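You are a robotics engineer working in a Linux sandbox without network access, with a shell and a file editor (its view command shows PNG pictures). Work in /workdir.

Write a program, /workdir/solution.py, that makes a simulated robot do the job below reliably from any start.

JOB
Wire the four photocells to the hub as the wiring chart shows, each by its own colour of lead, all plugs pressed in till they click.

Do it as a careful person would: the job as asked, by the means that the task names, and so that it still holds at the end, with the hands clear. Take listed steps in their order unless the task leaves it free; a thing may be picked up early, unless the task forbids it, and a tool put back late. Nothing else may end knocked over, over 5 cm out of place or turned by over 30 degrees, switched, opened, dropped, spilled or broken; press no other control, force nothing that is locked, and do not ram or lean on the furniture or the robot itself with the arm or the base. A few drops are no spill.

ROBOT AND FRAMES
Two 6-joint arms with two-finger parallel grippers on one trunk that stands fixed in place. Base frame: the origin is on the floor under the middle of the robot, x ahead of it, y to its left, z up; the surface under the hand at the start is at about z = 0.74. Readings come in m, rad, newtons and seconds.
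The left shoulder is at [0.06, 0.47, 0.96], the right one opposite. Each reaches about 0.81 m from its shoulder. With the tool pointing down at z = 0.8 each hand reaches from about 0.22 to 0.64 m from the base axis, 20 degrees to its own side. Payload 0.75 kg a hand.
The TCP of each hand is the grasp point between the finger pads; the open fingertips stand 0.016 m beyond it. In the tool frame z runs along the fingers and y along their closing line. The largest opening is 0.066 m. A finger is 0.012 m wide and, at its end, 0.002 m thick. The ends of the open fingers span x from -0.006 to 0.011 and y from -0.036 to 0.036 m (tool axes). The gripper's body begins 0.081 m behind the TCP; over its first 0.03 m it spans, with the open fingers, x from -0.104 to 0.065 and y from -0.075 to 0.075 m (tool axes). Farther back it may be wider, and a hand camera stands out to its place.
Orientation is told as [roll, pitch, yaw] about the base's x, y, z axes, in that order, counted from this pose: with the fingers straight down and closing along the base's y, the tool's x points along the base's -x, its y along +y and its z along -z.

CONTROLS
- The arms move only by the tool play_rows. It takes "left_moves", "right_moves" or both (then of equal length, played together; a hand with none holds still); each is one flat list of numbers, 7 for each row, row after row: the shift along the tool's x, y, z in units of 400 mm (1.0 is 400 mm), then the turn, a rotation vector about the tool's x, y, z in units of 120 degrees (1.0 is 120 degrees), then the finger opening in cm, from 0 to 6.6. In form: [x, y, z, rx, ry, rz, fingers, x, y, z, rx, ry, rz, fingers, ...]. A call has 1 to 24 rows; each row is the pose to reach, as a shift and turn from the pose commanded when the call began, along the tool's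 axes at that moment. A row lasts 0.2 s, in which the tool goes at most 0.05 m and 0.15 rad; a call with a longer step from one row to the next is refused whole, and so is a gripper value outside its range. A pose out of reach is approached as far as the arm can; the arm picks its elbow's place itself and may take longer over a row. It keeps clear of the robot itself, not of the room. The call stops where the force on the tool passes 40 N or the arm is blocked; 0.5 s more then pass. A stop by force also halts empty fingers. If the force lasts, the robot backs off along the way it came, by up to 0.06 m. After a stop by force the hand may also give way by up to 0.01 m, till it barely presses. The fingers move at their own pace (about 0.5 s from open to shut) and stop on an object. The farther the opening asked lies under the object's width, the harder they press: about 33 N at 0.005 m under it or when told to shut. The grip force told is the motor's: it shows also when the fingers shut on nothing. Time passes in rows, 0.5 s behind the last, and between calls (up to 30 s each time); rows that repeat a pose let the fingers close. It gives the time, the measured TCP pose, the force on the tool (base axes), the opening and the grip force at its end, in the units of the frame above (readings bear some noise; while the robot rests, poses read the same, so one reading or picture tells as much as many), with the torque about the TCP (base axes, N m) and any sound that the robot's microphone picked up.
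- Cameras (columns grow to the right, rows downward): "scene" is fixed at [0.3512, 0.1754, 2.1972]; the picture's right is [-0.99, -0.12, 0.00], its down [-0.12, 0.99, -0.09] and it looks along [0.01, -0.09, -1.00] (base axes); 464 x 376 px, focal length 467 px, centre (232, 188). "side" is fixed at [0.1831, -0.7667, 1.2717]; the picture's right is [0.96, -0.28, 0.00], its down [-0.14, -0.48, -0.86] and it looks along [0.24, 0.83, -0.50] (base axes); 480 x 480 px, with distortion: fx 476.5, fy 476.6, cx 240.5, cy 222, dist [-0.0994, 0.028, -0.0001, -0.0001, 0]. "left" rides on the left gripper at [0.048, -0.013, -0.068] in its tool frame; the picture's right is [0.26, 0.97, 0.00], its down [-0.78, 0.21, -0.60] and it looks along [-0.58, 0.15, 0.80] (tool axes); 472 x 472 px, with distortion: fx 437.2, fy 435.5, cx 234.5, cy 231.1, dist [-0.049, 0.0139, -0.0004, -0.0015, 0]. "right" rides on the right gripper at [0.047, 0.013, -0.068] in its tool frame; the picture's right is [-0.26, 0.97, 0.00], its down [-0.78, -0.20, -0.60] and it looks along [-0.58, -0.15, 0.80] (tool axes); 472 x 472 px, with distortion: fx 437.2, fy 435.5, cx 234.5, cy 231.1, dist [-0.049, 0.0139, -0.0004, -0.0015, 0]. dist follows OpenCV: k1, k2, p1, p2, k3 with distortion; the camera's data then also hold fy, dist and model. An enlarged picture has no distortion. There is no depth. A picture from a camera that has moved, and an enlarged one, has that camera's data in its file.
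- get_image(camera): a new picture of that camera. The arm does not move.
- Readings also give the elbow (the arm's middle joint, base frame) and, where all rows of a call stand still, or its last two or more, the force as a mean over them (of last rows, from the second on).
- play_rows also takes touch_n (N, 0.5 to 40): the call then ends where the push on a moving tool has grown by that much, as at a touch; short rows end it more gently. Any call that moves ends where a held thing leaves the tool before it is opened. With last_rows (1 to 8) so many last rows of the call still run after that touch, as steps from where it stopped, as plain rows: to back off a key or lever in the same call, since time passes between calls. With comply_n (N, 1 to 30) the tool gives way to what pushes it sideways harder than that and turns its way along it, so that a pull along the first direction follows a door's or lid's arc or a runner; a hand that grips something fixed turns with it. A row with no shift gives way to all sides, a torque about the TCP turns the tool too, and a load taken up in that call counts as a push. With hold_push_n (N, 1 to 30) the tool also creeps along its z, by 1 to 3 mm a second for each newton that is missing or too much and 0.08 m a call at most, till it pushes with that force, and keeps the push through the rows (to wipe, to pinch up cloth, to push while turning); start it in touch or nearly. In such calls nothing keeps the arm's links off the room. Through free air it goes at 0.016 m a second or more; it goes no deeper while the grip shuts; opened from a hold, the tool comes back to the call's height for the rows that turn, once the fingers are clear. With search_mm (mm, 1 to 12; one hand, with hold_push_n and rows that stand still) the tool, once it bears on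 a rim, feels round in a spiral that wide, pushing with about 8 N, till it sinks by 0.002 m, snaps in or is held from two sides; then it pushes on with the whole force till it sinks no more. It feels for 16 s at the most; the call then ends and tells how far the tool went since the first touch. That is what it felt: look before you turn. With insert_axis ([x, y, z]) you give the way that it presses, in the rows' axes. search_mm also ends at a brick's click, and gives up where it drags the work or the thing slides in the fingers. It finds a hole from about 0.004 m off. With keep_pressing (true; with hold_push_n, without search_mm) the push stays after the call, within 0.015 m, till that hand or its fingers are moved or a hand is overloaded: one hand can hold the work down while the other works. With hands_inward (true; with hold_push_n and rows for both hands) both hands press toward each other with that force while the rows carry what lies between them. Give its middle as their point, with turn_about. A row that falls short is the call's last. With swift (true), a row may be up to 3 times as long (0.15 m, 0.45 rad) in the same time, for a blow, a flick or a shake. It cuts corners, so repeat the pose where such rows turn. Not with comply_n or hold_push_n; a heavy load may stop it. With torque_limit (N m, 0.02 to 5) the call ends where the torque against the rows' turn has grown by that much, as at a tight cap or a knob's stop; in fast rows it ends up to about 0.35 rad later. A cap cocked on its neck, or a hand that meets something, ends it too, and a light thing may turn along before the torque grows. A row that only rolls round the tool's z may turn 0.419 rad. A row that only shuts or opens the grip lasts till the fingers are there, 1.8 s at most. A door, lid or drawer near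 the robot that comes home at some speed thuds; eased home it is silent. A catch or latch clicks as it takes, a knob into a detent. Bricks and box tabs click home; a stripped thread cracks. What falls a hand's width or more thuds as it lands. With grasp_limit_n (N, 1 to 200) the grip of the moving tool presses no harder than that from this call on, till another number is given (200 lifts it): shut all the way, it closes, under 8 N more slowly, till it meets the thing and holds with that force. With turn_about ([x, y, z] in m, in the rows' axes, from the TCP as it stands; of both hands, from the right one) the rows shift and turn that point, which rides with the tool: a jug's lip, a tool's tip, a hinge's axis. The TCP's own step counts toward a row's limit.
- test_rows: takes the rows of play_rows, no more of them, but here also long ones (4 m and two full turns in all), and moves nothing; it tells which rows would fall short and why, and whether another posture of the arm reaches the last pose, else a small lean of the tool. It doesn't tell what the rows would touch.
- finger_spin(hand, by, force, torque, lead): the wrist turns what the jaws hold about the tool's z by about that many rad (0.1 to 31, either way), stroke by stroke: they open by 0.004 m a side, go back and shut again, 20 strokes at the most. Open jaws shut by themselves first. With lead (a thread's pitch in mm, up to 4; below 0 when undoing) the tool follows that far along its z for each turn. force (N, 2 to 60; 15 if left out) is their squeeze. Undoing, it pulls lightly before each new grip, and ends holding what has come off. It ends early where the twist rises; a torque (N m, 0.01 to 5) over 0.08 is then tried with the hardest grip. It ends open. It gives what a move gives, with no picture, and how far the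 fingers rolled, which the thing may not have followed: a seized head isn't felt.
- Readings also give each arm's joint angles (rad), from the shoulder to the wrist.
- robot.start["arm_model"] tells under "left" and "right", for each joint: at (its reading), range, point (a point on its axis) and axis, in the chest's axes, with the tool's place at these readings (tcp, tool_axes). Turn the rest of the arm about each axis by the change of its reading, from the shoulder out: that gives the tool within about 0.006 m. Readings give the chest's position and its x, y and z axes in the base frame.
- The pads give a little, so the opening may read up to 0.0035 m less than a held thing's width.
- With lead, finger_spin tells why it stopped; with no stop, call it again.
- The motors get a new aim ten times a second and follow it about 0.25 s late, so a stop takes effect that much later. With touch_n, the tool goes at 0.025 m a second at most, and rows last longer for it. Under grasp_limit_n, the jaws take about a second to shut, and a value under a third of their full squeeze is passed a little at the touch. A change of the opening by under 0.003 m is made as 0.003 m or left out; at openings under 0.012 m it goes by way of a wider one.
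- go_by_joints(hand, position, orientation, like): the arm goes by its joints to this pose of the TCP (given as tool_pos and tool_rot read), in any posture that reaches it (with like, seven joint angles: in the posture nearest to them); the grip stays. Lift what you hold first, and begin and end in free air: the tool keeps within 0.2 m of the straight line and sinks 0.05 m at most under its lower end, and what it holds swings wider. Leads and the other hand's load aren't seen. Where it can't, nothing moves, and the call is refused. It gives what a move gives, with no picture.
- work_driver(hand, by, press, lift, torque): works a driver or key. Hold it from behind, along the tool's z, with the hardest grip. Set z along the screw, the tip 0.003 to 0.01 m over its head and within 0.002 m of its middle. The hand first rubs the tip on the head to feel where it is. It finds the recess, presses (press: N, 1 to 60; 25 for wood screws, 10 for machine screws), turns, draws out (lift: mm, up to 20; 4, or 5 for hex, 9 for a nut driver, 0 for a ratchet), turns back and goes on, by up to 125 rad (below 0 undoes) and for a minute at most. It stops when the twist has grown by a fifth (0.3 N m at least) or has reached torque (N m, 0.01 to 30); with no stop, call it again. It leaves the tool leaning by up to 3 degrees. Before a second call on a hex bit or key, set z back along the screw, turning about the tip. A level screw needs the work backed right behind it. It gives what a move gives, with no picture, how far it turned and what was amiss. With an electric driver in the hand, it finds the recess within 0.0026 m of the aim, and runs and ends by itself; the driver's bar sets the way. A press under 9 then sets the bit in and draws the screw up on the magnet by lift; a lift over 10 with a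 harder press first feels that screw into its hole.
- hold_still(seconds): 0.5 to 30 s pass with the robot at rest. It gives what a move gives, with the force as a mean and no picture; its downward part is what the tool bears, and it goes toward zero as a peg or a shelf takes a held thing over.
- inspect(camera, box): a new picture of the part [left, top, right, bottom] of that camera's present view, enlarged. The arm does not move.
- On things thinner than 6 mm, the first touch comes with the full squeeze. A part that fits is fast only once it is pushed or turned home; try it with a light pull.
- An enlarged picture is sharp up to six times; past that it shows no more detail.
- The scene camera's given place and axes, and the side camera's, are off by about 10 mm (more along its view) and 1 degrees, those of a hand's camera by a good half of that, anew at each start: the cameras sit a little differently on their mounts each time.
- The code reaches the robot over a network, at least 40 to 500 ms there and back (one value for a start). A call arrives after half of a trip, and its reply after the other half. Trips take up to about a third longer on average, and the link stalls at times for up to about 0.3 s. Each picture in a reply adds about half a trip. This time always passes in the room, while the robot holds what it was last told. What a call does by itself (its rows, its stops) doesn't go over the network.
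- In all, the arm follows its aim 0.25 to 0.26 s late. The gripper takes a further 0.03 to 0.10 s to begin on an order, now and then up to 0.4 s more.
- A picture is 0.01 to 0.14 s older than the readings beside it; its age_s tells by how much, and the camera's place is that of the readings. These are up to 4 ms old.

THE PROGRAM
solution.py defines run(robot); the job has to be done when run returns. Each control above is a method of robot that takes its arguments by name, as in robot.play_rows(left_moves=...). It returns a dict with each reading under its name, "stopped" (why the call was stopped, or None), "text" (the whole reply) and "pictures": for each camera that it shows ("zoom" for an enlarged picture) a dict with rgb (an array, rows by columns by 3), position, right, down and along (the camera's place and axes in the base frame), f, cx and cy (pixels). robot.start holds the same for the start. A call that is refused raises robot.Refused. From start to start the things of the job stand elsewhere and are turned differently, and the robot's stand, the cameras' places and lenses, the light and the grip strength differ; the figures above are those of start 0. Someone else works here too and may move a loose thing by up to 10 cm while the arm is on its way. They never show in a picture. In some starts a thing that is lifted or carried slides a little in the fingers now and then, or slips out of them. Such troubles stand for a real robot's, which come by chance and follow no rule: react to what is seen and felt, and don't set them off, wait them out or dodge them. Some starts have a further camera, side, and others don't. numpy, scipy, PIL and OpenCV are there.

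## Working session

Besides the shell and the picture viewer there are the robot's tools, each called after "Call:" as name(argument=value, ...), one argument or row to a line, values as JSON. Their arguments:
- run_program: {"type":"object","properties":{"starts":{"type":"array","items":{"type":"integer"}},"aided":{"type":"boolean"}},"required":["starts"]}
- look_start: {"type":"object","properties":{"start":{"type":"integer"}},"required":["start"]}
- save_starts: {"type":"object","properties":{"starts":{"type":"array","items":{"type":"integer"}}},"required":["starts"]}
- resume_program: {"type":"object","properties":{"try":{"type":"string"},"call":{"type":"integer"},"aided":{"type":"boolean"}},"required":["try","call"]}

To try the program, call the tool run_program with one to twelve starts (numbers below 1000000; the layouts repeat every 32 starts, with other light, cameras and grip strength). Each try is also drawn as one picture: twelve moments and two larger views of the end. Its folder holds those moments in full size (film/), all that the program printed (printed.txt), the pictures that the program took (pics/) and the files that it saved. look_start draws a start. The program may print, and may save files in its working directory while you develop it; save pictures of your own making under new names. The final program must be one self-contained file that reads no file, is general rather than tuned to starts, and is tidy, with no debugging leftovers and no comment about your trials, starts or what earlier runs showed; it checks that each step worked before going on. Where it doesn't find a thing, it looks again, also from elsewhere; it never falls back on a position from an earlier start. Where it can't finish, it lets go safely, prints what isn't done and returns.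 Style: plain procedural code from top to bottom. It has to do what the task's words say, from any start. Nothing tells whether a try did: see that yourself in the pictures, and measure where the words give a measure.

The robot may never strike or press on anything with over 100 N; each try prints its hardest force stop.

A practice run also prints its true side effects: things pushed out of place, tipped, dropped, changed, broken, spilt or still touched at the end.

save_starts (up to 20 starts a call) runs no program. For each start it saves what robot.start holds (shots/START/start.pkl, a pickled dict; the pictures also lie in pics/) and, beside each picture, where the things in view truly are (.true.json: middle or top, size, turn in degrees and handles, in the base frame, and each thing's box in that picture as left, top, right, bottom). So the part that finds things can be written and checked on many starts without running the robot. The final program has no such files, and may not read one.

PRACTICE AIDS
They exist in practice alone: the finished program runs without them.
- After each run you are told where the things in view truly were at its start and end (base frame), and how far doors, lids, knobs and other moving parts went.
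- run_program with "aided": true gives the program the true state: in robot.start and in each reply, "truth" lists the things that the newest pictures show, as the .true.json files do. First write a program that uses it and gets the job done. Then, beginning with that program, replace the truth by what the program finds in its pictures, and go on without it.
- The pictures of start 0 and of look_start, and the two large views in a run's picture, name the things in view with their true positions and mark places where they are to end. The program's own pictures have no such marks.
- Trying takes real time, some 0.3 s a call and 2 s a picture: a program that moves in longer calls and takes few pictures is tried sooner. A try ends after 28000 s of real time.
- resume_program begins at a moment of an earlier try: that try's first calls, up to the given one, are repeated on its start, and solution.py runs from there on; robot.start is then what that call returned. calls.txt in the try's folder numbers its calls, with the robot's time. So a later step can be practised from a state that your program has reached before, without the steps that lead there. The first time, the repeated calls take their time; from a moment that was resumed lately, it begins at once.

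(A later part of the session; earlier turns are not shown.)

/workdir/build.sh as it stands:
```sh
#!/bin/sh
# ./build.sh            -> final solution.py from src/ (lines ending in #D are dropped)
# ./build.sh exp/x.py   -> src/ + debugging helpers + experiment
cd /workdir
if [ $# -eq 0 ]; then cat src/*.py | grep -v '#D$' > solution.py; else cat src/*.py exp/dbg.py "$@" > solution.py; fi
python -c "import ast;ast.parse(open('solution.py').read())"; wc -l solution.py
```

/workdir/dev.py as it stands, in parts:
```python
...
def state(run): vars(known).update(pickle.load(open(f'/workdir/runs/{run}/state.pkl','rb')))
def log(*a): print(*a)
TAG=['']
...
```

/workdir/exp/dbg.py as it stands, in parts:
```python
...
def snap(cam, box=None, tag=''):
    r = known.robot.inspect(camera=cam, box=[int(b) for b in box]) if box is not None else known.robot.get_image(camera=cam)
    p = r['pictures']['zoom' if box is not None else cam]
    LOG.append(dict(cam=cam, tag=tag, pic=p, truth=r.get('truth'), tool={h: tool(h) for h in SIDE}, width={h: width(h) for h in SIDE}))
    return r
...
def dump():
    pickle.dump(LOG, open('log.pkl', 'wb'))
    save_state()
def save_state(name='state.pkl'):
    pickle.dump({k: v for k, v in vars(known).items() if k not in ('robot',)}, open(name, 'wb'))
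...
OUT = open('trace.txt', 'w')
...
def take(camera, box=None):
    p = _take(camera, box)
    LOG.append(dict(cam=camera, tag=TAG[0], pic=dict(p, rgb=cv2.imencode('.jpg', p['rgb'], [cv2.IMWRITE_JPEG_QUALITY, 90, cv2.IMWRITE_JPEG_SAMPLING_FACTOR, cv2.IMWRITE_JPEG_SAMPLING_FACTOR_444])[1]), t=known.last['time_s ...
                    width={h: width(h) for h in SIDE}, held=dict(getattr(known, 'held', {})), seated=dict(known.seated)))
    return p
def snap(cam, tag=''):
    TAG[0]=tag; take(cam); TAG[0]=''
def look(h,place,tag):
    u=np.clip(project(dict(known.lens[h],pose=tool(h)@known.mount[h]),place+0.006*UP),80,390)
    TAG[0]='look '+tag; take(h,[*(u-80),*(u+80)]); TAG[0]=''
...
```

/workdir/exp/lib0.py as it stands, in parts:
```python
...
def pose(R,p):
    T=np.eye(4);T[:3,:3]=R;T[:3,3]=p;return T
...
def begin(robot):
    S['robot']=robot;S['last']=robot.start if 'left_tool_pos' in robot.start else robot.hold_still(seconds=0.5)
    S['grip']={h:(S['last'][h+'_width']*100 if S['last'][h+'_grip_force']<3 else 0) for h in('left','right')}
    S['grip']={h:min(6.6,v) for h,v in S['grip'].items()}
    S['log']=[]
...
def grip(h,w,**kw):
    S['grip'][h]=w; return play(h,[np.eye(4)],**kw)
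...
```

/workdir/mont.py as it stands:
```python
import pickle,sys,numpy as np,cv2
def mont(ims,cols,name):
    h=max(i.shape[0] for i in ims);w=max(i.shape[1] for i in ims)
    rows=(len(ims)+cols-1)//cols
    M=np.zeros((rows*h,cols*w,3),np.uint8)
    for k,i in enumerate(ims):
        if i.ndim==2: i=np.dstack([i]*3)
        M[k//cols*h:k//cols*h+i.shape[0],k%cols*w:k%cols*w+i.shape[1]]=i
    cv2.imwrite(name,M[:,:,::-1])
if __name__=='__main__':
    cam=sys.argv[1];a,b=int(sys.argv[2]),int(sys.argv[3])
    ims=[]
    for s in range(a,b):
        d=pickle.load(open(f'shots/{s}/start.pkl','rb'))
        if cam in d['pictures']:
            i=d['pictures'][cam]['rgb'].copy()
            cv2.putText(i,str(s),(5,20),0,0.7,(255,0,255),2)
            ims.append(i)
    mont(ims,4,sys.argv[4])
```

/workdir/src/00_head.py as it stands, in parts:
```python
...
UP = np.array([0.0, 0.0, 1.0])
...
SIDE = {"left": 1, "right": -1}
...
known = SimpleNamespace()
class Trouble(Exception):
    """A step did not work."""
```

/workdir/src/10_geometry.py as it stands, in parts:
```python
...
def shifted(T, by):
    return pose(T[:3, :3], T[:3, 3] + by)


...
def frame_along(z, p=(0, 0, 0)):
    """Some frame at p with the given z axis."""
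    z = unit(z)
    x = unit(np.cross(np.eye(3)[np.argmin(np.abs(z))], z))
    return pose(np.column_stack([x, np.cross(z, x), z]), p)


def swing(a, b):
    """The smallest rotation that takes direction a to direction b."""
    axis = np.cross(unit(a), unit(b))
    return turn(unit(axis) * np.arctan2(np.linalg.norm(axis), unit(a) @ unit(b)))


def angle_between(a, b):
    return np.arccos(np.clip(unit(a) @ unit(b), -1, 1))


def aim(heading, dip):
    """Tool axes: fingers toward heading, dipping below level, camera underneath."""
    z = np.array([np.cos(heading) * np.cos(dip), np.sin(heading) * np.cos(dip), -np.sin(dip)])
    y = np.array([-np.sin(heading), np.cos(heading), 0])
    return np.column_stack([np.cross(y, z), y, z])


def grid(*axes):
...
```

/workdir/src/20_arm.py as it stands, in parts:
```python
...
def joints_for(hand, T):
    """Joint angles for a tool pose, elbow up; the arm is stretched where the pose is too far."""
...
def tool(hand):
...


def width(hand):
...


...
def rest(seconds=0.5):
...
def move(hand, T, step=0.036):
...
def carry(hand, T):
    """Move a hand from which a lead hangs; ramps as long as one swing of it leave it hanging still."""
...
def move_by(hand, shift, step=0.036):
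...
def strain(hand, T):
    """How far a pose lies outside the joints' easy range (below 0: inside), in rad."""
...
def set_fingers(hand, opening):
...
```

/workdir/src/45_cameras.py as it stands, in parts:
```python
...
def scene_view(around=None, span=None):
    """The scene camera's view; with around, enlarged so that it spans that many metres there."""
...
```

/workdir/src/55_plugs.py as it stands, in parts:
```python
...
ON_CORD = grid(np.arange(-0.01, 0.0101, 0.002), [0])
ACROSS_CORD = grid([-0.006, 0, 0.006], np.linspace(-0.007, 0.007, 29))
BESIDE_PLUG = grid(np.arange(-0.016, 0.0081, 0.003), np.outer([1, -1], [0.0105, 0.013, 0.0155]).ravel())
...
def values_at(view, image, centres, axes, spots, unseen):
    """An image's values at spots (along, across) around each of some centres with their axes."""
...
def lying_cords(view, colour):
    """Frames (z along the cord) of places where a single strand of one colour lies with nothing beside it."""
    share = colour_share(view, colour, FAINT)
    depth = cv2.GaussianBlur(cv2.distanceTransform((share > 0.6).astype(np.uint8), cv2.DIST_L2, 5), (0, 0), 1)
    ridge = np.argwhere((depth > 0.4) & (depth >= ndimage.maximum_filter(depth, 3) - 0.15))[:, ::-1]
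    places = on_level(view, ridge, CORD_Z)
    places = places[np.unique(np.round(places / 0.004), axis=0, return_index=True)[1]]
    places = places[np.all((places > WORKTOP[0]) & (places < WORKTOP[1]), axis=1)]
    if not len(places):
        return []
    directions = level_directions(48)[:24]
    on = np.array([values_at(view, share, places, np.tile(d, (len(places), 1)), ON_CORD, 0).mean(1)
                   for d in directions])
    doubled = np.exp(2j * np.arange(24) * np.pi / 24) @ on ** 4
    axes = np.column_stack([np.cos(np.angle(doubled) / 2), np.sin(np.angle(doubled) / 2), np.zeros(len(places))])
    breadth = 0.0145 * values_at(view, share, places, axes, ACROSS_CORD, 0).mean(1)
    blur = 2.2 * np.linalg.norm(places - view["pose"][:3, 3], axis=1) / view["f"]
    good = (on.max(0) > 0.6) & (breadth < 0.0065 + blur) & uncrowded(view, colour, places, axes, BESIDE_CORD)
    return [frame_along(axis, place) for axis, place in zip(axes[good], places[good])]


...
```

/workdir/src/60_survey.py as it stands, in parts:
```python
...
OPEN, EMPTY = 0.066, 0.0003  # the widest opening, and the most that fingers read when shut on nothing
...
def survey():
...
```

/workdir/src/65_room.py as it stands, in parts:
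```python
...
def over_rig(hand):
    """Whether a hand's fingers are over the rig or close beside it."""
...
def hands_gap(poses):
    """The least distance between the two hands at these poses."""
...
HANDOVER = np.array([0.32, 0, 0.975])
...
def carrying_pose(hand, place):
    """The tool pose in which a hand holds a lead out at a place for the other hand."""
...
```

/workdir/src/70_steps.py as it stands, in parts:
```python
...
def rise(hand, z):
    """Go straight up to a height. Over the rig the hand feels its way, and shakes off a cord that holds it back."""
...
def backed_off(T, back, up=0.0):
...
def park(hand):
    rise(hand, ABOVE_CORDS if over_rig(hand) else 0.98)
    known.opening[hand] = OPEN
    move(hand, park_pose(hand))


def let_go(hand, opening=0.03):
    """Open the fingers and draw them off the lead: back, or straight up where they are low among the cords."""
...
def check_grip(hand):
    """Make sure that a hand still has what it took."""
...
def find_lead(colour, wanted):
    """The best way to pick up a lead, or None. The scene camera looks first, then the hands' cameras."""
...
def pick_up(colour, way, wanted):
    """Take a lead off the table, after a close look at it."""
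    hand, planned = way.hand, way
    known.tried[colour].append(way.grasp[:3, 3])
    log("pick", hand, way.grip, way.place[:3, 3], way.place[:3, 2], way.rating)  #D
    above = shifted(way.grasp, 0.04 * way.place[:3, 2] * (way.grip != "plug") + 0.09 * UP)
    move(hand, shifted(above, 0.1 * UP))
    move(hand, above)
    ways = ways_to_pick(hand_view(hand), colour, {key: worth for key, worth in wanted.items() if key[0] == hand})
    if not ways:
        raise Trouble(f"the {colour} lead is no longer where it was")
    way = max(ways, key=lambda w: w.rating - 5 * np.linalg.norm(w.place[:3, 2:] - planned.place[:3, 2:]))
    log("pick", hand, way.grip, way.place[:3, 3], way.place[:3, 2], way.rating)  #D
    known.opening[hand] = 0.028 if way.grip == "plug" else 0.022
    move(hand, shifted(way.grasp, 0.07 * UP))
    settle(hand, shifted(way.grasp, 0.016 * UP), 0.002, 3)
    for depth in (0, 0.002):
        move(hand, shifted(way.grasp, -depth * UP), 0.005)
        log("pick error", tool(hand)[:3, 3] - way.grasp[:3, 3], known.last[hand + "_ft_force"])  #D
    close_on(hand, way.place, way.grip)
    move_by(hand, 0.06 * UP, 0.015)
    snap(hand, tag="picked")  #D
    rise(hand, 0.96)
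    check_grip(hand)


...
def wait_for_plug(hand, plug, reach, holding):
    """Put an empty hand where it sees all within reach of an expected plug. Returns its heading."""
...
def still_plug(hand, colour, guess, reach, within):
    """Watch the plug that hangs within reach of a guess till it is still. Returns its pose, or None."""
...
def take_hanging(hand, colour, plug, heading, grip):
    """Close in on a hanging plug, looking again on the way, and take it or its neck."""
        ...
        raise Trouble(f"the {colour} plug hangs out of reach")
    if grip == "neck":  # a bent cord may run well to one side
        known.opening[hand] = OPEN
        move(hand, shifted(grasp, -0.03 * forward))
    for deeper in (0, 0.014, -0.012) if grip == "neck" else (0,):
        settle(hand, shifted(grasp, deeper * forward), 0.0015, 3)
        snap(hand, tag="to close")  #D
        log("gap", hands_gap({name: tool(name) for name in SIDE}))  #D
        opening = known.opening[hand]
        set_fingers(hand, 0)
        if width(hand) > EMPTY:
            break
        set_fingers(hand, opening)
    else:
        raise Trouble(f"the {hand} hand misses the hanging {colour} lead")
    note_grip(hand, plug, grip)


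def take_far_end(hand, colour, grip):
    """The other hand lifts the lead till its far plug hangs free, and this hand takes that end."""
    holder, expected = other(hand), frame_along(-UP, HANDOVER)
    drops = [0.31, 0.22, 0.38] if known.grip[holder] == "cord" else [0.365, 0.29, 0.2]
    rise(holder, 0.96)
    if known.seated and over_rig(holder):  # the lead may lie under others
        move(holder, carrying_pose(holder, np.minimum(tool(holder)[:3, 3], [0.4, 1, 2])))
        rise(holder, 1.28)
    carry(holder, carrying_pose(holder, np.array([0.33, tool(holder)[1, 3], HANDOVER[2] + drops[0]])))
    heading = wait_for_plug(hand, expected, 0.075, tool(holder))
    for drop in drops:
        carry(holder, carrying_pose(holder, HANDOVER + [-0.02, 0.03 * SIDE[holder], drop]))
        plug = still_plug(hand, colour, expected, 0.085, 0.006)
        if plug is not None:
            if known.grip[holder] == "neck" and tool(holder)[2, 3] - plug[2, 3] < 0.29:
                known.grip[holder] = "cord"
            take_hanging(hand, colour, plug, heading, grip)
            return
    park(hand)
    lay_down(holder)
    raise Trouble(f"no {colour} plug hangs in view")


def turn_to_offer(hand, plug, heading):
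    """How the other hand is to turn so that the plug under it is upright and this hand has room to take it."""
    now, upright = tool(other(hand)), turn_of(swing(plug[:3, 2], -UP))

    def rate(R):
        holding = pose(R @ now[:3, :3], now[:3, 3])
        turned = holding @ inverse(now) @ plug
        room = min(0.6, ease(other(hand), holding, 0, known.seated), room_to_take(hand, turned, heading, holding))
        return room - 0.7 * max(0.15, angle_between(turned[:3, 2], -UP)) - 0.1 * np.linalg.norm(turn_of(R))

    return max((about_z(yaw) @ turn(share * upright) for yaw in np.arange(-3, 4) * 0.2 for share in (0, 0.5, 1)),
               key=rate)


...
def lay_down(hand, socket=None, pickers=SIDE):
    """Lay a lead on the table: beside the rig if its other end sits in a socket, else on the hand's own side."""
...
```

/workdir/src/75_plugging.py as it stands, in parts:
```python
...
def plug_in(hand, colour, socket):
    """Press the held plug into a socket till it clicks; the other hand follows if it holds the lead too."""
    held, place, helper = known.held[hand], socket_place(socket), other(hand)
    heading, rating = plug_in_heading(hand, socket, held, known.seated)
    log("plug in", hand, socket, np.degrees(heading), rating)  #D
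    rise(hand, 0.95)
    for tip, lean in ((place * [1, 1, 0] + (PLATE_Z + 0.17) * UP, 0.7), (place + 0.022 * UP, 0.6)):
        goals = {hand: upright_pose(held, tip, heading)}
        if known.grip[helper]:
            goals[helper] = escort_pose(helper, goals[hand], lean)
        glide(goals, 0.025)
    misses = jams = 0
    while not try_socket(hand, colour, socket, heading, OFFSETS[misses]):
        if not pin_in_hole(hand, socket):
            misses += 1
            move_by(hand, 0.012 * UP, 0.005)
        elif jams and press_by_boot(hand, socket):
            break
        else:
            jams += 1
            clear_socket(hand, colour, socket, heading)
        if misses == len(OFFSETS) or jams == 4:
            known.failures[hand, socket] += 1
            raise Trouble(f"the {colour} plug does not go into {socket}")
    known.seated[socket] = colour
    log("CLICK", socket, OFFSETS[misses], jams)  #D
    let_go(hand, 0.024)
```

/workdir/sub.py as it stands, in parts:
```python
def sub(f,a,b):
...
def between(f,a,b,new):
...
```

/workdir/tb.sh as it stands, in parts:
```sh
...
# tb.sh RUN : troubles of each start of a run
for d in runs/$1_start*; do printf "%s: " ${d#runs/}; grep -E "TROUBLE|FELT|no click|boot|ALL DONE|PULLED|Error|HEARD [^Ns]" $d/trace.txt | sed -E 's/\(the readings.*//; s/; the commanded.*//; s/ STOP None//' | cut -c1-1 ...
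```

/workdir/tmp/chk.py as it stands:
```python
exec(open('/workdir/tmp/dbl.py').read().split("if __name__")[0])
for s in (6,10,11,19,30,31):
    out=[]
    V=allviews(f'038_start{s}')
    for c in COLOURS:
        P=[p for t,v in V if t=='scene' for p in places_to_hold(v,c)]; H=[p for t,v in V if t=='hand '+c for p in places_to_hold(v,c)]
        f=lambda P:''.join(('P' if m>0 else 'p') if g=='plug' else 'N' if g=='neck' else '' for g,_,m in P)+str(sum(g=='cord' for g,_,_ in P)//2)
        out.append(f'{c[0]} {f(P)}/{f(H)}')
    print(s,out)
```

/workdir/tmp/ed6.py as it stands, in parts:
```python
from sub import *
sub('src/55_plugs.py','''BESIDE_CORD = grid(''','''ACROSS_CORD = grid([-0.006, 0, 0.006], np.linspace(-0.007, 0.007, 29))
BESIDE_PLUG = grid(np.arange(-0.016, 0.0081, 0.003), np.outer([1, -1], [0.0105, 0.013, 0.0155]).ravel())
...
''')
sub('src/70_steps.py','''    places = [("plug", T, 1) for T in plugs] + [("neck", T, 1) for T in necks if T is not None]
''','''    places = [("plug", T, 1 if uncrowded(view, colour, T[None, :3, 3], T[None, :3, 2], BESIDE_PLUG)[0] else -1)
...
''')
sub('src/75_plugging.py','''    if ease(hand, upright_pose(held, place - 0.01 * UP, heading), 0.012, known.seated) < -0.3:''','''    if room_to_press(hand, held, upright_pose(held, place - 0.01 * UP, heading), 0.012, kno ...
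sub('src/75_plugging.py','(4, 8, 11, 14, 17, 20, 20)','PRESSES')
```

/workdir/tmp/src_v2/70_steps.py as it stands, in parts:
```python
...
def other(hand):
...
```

View /workdir/tmp/a.png

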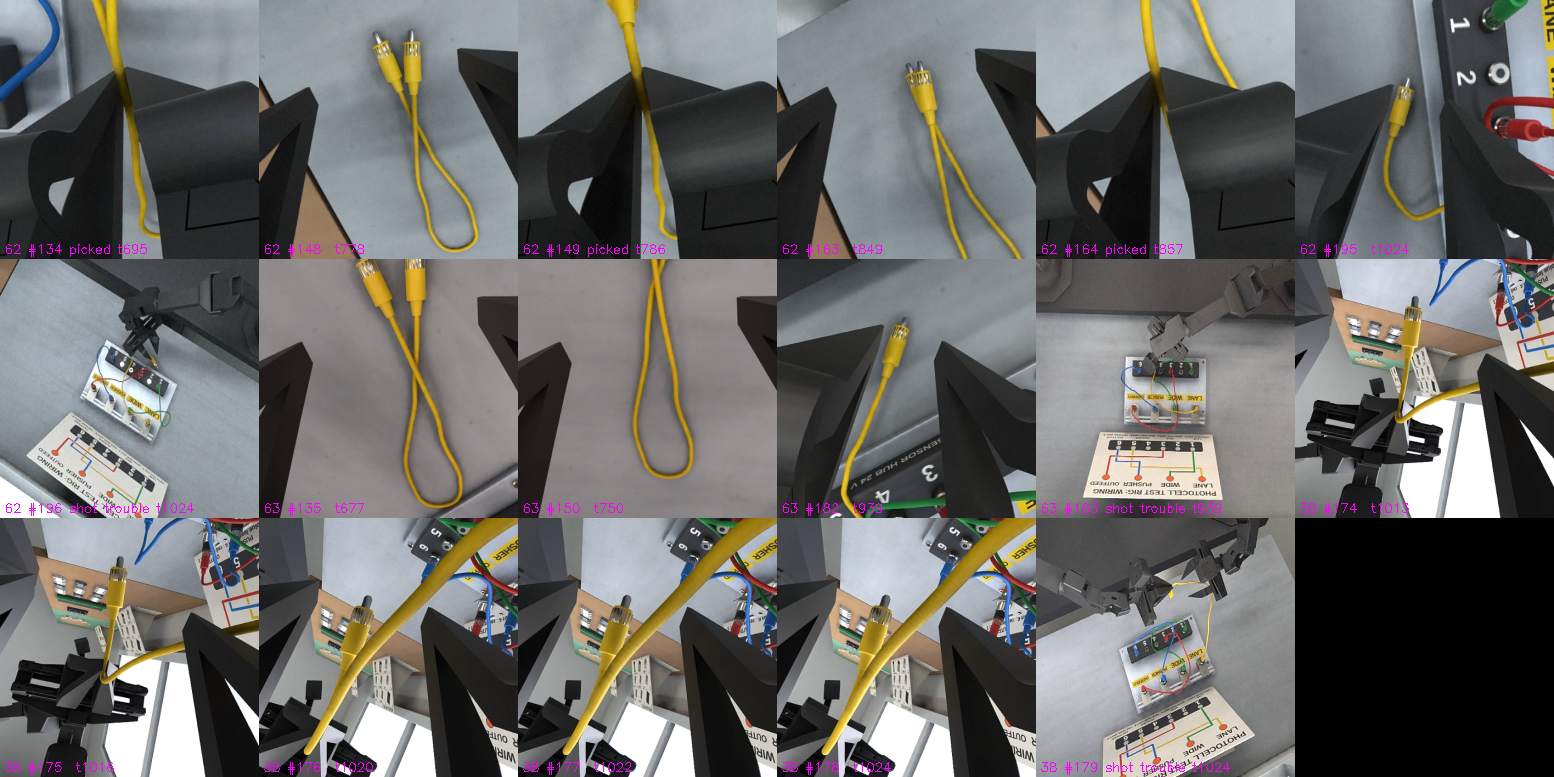

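```bash
cd /workdir && grep -E "left the tool|lost the lead|thud|instead of the plug" runs/0[23]*/trace.txt | sed 's/runs.//; s/.trace.txt//; s/; the commanded.*//' | cut -c1-130; echo; grep -E "held .*tip moved" runs/03[679]_*/trace.txt | python -c "
import sys,re,numpy as np
for l in sys.stdin:
    v=[float(x) for x in re.findall(r'-?\d+\.?\d*',l.split('tip moved')[1])]
    if np.linalg.norm(v[:3])>6: print(l.split(':')[0][5:-10],l.split(':')[1].split()[0],np.round(v,1),end=' | ')
"
```

```text
020_start5:94 TROUBLE stopped in row 4 (right hand): the held thing left the tool
023_start1:153 HEARD None STOP stopped in row 3 (left hand): the held thing left the tool
023_start1:153 TROUBLE stopped in row 3 (left hand): the held thing left the tool
023_start3:272 HEARD thud STOP None
025_start0:166 HEARD thud STOP None
025_start1:268 HEARD thud STOP None
025_start1:381 TROUBLE the right hand has lost the lead
025_start1:430 TROUBLE the right hand has lost the lead
025_start6:468 HEARD thud STOP None
026_start6:508 HEARD None STOP stopped in row 3 (right hand): the held thing left the tool
026_start6:<run_path>.Trouble: stopped in row 3 (right hand): the held thing left the tool
029_start12:854 HEARD thud STOP None
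029_start12:927 HEARD thud STOP None
029_start12:1072 HEARD thud STOP None
029_start19:169 TROUBLE the right hand has lost the lead
036_start19:2469 HEARD thud STOP None
036_start24:1008 TROUBLE the left hand has lost the lead
036_start24:1574 HEARD thud STOP None
039_start51:921 HEARD None STOP stopped in row 1 (left hand): the held thing left the tool
039_start51:921 TROUBLE stopped in row 1 (left hand): the held thing left the tool
039_start51:939 HEARD thud, thud STOP None
039_start51:953 TROUBLE the right hand has lost the lead
039_start51:2321 HEARD thud STOP None
039_start63:683 TROUBLE the right hand holds the cord instead of the plug

036_start21 391 [-4.   0.3  5.1  0.9] | 036_start24 630 [-13.4   0.1   9.8   0.7] | 037_start26 399 [-4.6  0.2  5.8  0.9] | 037_start26 580 [-4.7 -0.1  5.7  0.8] | 037_start28 373 [-4.   0.5  5.1  0.8] | 037_start29 401 [-5.3  0.7  3.   0.8] | 037_start30 406 [-4.1 -1.1  5.3  0.8] | 037_start30 459 [-4.7 -1.9  6.3  0.8] | 037_start4 948 [ 4.   0.3 -5.8  0.5] | 039_start41 836 [-3.7 -1.1  5.2  0.9] | 039_start42 421 [-3.6 -0.1  5.2  0.9] | 039_start51 2925 [ 6.1  0.2 -8.2  0.8] | 039_start62 417 [-5.4  1.   5.8  0.9] | 
```

```bash
cd /workdir
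cat > tmp/inv.py <<'E'
exec(open('/workdir/dev.py').read())
state('039_start40'); known.opening={h:0 for h in SIDE}
for hand in SIDE:
    s=SIDE[hand]
    print(hand)
    c=carrying_pose(hand,np.array([.33,.03*s,1.34])); print(' carry',np.degrees(np.arctan2(*c[1::-1,2])).round(),joints_for(hand,c).round(2))
    for z in (1.1,1.2):
      for h,d in ((-0.9*s,np.pi/2),(-0.9*s+np.pi,np.pi/2),(-1.4*s+np.pi,np.pi/2),(-1.4*s+np.pi,2.4),(-1.4*s+np.pi,np.pi+.25)):
        T=pose(aim(h,d),[.36,.3*s,z]); print(' side',z,np.degrees([h,d]).round(),joints_for(hand,T).round(2),round(strain(hand,T),2))
    for H in (-70,-90,-105):
      for up in (15,38):
        T=pose(aim(np.radians(H*s+180),np.radians(180+up)),[.33,0,1.37]); print(' inv',H,up,joints_for(hand,T).round(2),round(strain(hand,T),2))
    for H in (-40,-60,-75,-90):
      print(' comb',H,[ (joints_for(hand,pose(aim(np.radians(H*s),0),[.33,-.03*s,z])).round(1).tolist(),round(strain(hand,pose(aim(np.radians(H*s),0),[.33,-.03*s,z])),2)) for z in (1.28,1.12,.96)])
    break
E
PYTHONPATH=$PYTHONPATH:. python tmp/inv.py
```

```text
left
 carry -80.0 [ 0.81  0.06  1.04  0.73  0.92 -0.66]
 side 1.1 [-52.  90.] [ 0.52 -0.04  1.49  0.    1.7  -0.38] -0.4
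 side 1.1 [128.  90.] [ 0.52 -0.04  1.49 -0.    1.7   2.76] -0.09
 side 1.1 [100.  90.] [ 0.52 -0.04  1.49 -0.    1.7   2.26] -0.4
 side 1.1 [100. 138.] [ 0.09 -0.27  1.94  0.83  1.31  1.67] -0.79
 side 1.1 [100. 194.] [-0.08 -0.02  2.37  1.81  1.68  0.79] -0.42
 side 1.2 [-52.  90.] [ 0.52  0.08  0.99  0.    2.08 -0.38] -0.02
 side 1.2 [128.  90.] [ 0.52  0.08  0.99 -0.    2.08  2.76] -0.02
 side 1.2 [100.  90.] [ 0.52  0.08  0.99 -0.    2.08  2.26] -0.02
 side 1.2 [100. 138.] [ 0.09 -0.25  1.58  0.79  1.54  1.92] -0.56
 side 1.2 [100. 194.] [-0.08 -0.23  2.19  1.84  1.58  1.17] -0.52
 inv -70 15 [ 0.96 -0.    1.38  1.85  0.27  1.35] 0.03
 inv -70 38 [0.98 0.1  1.49 2.85 0.72 0.37] 0.0
 inv -90 15 [0.8  0.12 1.23 1.71 0.75 1.62] -0.45
 inv -90 38 [0.86 0.18 1.38 2.44 0.92 0.96] -0.41
 inv -105 15 [0.73 0.28 1.   1.71 1.06 1.76] -0.55
 inv -105 38 [0.8  0.3  1.21 2.29 1.12 1.27] -0.56
 comb -40 [([1.3, 0.1, 1.4, -1.4, 0.6, 1.4], np.float64(-0.27)), ([1.3, 0.2, 1.8, -2.1, 0.7, 2.3], np.float64(-0.39)), ([1.3, 0.5, 1.9, -2.5, 1.0, 2.7], np.float64(-0.12))]
 comb -60 [([1.1, 0.0, 1.5, -0.5, 0.1, 0.5], np.float64(0.21)), ([1.1, 0.1, 1.9, -3.0, 0.4, 3.1], np.float64(0.2)), ([1.1, 0.5, 2.0, -3.1, 0.9, 3.1], np.float64(0.26))]
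 comb -75 [([1.0, 0.1, 1.4, 1.4, 0.4, -1.3], np.float64(-0.06)), ([1.0, 0.2, 1.9, 2.4, 0.6, -2.5], np.float64(-0.26)), ([1.0, 0.5, 2.0, 2.7, 1.0, -2.9], np.float64(0.03))]
 comb -90 [([0.8, 0.2, 1.3, 1.4, 0.7, -1.4], np.float64(-0.44)), ([0.8, 0.2, 1.7, 2.0, 0.8, -2.1], np.float64(-0.52)), ([0.8, 0.5, 1.9, 2.3, 1.1, -2.6], np.float64(-0.24))]
```

```bash
cd /workdir && cp -r src tmp/src_v3e && cat > tmp/ed7.py <<'E'
from sub import *
sub('src/55_plugs.py','ACROSS_CORD = grid([-0.006, 0, 0.006], np.linspace(-0.007, 0.007, 29))','ACROSS_CORD = grid(np.linspace(-0.022, 0.022, 5), np.linspace(-0.012, 0.012, 49))')
sub('src/55_plugs.py','''    breadth = 0.0145 * values_at(view, share, places, axes, ACROSS_CORD, 0).mean(1)
''','''    breadth = 0.0005 * values_at(view, share, places, axes, ACROSS_CORD, 0).reshape(-1, 5, 49).sum(2).max(1)
''')
sub('src/55_plugs.py','breadth < 0.0065 + blur','breadth < 0.007 + blur')
sub('src/70_steps.py','''    above = shifted(way.grasp, 0.04''','''    known.opening[hand] = OPEN
    above = shifted(way.grasp, 0.04''')
sub('src/70_steps.py','''        opening = known.opening[hand]
        set_fingers(hand, 0)
        if width(hand) > EMPTY:
            break
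        set_fingers(hand, opening)
''','''        opening, known.grip[hand] = known.opening[hand], "cord"
        set_fingers(hand, 0)
        if width(hand) > EMPTY:
            break
        known.grip[hand] = None
        set_fingers(hand, opening)
''')
between('src/70_steps.py','def take_far_end(','def turn_to_offer','''def turn_over(hand, place):
    """Bring a hand with a plug to a place with its camera on top, so that the cord leaves the plug downward.

    It rolls on its own side with the fingers down, where the cord can't wind round them.
    """
    inward = -np.pi / 2 * SIDE[hand]
    side, over = np.array([0.36, 0.36 * SIDE[hand], 1.19]), aim(inward + np.pi, np.pi + 0.26)
    for T in (carrying_pose(hand, side + 0.14 * UP), pose(aim(inward, 1.2), side),
              pose(aim(inward + np.pi, np.pi - 1.2), side), pose(over, side + 0.2 * UP), pose(over, place)):
        carry(hand, T)
        TAG[0] = "turn"; scene_view(tool(hand)[:3, 3] - 0.15 * UP, 0.6); TAG[0] = ""  #D


def straighten(holder):
    """Draw the kinks out of a lead that hangs by one plug. Tells whether it came taut.

    The other hand shuts around the cord, which runs free in the gap behind the fingertips, and strokes down it
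    till the far plug pulls at the holder.
    """
    hand, top = other(holder), HANDOVER + 0.45 * UP
    park(hand)
    turn_over(holder, top)
    around = pose(aim(-np.pi / 2 * SIDE[hand], 0), top - [0, 0.028 * SIDE[hand], 0.09])
    for back in (0.22, 0.09, 0):
        move(hand, backed_off(around, back), 0.03 if back else 0.012)
        rest(1); snap(hand, tag="around")  #D
    set_fingers(hand, 0)
    snap(hand, tag="caged")  #D
    log("caged", 1e3 * width(hand))  #D
    move(hand, shifted(around, -0.13 * UP), 0.012)
    move(holder, pose(swing(tool(holder)[:3, :3] @ known.held[holder][:3, 2], UP) @ tool(holder)[:3, :3], top))
    slack, taut = tool(holder)[2, 3], False
    while not taut and tool(hand)[2, 3] > top[2] - 0.45:
        move_by(hand, -0.012 * UP, 0.006)
        taut = tool(holder)[2, 3] < slack - 0.003
        log("comb", round(top[2] - tool(hand)[2, 3], 3), 1e3 * (slack - tool(holder)[2, 3]), 1e3 * width(hand), known.last[hand + "_ft_force"], known.last[holder + "_ft_force"])  #D
        snap(hand, tag="comb")  #D
    move_by(hand, 0.03 * UP, 0.01)
    let_go(hand, OPEN)
    check_grip(holder)
    return taut


def hang_out(hand, colour):
    """The other hand lifts the lead till its far plug hangs before this one.

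    Returns the plug's pose, or None, and this hand's heading.
    """
    holder, expected = other(hand), frame_along(-UP, HANDOVER)
    drops = [0.31, 0.22, 0.38] if known.grip[holder] == "cord" else [0.365, 0.29, 0.2]
    rise(holder, 0.96)
    if known.seated and over_rig(holder) and tool(holder)[2, 3] < 1.2:  # the lead may lie under others
        move(holder, carrying_pose(holder, np.minimum(tool(holder)[:3, 3], [0.4, 1, 2])))
        rise(holder, 1.28)
    carry(holder, carrying_pose(holder, np.array([0.33, tool(holder)[1, 3], HANDOVER[2] + drops[0]])))
    heading = wait_for_plug(hand, expected, 0.075, tool(holder))
    for drop in drops:
        carry(holder, carrying_pose(holder, HANDOVER + [-0.02, 0.03 * SIDE[holder], drop]))
        plug = still_plug(hand, colour, expected, 0.085, 0.006)
        if plug is not None:
            break
    return plug, heading


def take_far_end(hand, colour, grip):
    """Take the far end of the lead that the other hand holds; a kinked lead is straightened first."""
    holder = other(hand)
    plug, heading = hang_out(hand, colour)
    if known.grip[holder] == "plug" and (known.troubles or plug is None or angle_between(plug[:3, 2], -UP) > 0.45):
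        straighten(holder)
        plug, heading = hang_out(hand, colour)
    if plug is None:
        park(hand)
        lay_down(holder)
        raise Trouble(f"no {colour} plug hangs in view")
    if known.grip[holder] == "neck" and tool(holder)[2, 3] - plug[2, 3] < 0.29:
        known.grip[holder] = "cord"
    take_hanging(hand, colour, plug, heading, grip)


''')
sub('src/75_plugging.py','''    known.seated[socket] = colour
''','''    known.seated[socket], known.troubles = colour, 0
''')
E
PYTHONPATH=$PYTHONPATH:. python tmp/ed7.py && PYTHONPATH=$PYTHONPATH:. python tmp/chk.py
cat > exp/e19.py <<'E'
def grab(colour, hand):
    wanted = {(hand, "plug"): 1}
    way = find_lead(colour, wanted)
    pick_up(colour, way, wanted)
def show(holder, colour, tag):
    plug, heading = hang_out(other(holder), colour)
    log("MARK", tag, None if plug is None else (tool(holder)[:3, 3] - plug[:3, 3], plug[:3, 2]))
    TAG[0] = tag; take(other(holder)); scene_view(HANDOVER + 0.15 * UP, 0.6); TAG[0] = ""
def run(robot):
    begin(robot); known.troubles = 0
    survey(); save_state("state0.pkl")
    try:
        for colour, hand in (("blue", "left"), ("red", "right")):
            grab(colour, hand)
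            for k in range(2):
                carry(hand, carrying_pose(hand, np.array([0.4, 0.36 * SIDE[hand], 1.2 - 0.15 * k])))
                let_go(hand); park(hand)
                grab(colour, hand)
            show(hand, colour, "before")
            log("straight", straighten(hand))
            show(hand, colour, "after")
            park(other(hand)); lay_down(hand)
    except Exception as e:
        import traceback; traceback.print_exc(file=OUT); print('CRASH', repr(e))
    dump()
E
./build.sh exp/e19.py; cat > tmp/inv2.py <<'E'
exec(open('/workdir/dev.py').read())
state('039_start40'); known.opening={h:0 for h in SIDE}
hand='left'; inward=-np.pi/2; place=HANDOVER+.45*UP
side, over = np.array([0.36, 0.36 * SIDE[hand], 1.19]), aim(inward + np.pi, np.pi + 0.26)
for T in (carrying_pose(hand, side + 0.14 * UP), pose(aim(inward, 1.2), side),pose(aim(inward + np.pi, np.pi - 1.2), side), pose(over, side + 0.2 * UP), pose(over, place),pose(aim(inward + np.pi, np.pi + 0.67),place)):
    print(joints_for(hand,T).round(2),round(strain(hand,T),2))
around = pose(aim(np.pi / 2, 0), place - [0, -0.028, 0.09])
for T in (backed_off(around,.22),around,shifted(around,-.13*UP),shifted(around,-.36*UP)):
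    print(joints_for('right',T).round(2),round(strain('right',T),2),hands_gap({'right':T,'left':pose(over,place)}),hands_gap({'right':T,'left':pose(aim(inward + np.pi, np.pi + 0.67),place)}))
print([round(hands_gap({'right':shifted(around,-d*UP),'left':pose(over,place)}),3) for d in np.arange(0,.14,.02)])
E
PYTHONPATH=$PYTHONPATH:. python tmp/inv2.py
```

```text
6 ['r PPpNNPPNN41/PPNN15', 'g PPNNPPNN48/PN11', 'b PPNNpp32/PPNN21', 'y PNPPNN100/PPNN36']
10 ['r PPNNPPNN37/PPN22', 'g PPNNPPNN71/PPNN40', 'b PPNNPPNN40/PPNN38', 'y PPPNN28/PPN23']
11 ['r PPppNNNPPNN51/PPNN22', 'g PPNNPPNN77/PPNN37', 'b PPNNp38/PPNN33', 'y PPNNPPNN48/PPNN22']
19 ['r PPppPNNNPPNN78/PPNN30', 'g PPPP48/0', 'b PPNNpppN42/PPN33', 'y pPPNPPNN56/PPNN28']
30 ['r PPNNPPNN44/PPN19', 'g PPNNPPN62/PN34', 'b PPNN37/PPN36', 'y PPNNPPNN54/PPNN22']
31 ['r pPPpppNNPPNN52/PPNN19', 'g PPNNPPNN92/PN17', 'b PPNNp51/PN32', 'y PPNNPPNN56/PN17']
2037 solution.py
[-0.3  -0.3   1.47  1.31  1.62 -1.17] -0.48
[ 0.12 -0.12  1.31  0.39  1.88 -1.31] -0.22
[ 0.12 -0.12  1.31  0.39  1.88  1.83] -0.22
[-0.27 -0.13  1.45  1.89  1.76  1.88] -0.34
[0.82 0.17 0.96 1.47 0.73 1.94] -0.43
[0.88 0.18 1.2  2.35 0.78 1.1 ] -0.48
[ 0.29 -0.26  1.6   1.5   1.29 -1.33] -0.81 0.1836847203673711 0.18868262653458648
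[ 0.85  0.17  1.1   1.24  0.77 -1.13] -0.47 0.029097479748992853 0.006797407309902182
[ 0.85  0.13  1.59  1.74  0.73 -1.79] -0.43 0.09435662875713004 0.05492620790213368
[ 0.85  0.49  1.91  2.27  1.04 -2.6 ] -0.25 0.2571655090792103 0.2134739752072158
[np.float64(0.029), np.float64(0.023), np.float64(0.022), np.float64(0.032), np.float64(0.048), np.float64(0.066), np.float64(0.085), np.float64(0.104)]
```

```bash
cd /workdir && ls && wc -l src/*.py && cat exp/e19.py && cat build.sh
```

```text
at.py
build.sh
dev.py
exp
lg.py
mont.py
mp.py
pics
pr.py
pstat.py
runs
shots
solution.py
src
start0
sub.py
tb.sh
tmp
tr.sh
   25 src/00_head.py
   66 src/10_geometry.py
  223 src/20_arm.py
  168 src/30_pictures.py
   36 src/40_fingers.py
   28 src/45_cameras.py
  103 src/50_rig.py
   47 src/52_chart.py
  211 src/55_plugs.py
  125 src/60_survey.py
  174 src/65_room.py
  416 src/70_steps.py
  122 src/75_plugging.py
  193 src/80_job.py
 1937 total
def grab(colour, hand):
    wanted = {(hand, "plug"): 1}
    way = find_lead(colour, wanted)
    pick_up(colour, way, wanted)
def show(holder, colour, tag):
    plug, heading = hang_out(other(holder), colour)
    log("MARK", tag, None if plug is None else (tool(holder)[:3, 3] - plug[:3, 3], plug[:3, 2]))
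    TAG[0] = tag; take(other(holder)); scene_view(HANDOVER + 0.15 * UP, 0.6); TAG[0] = ""
def run(robot):
    begin(robot); known.troubles = 0
    survey(); save_state("state0.pkl")
    try:
        for colour, hand in (("blue", "left"), ("red", "right")):
            grab(colour, hand)
            for k in range(2):
                carry(hand, carrying_pose(hand, np.array([0.4, 0.36 * SIDE[hand], 1.2 - 0.15 * k])))
                let_go(hand); park(hand)
                grab(colour, hand)
            show(hand, colour, "before")
            log("straight", straighten(hand))
            show(hand, colour, "after")
            park(other(hand)); lay_down(hand)
    except Exception as e:
        import traceback; traceback.print_exc(file=OUT); print('CRASH', repr(e))
    dump()
#!/bin/sh
# ./build.sh            -> final solution.py from src/ (lines ending in #D are dropped)
# ./build.sh exp/x.py   -> src/ + debugging helpers + experiment
cd /workdir
if [ $# -eq 0 ]; then cat src/*.py | grep -v '#D$' > solution.py; else cat src/*.py exp/dbg.py "$@" > solution.py; fi
python -c "import ast;ast.parse(open('solution.py').read())"; wc -l solution.py
```

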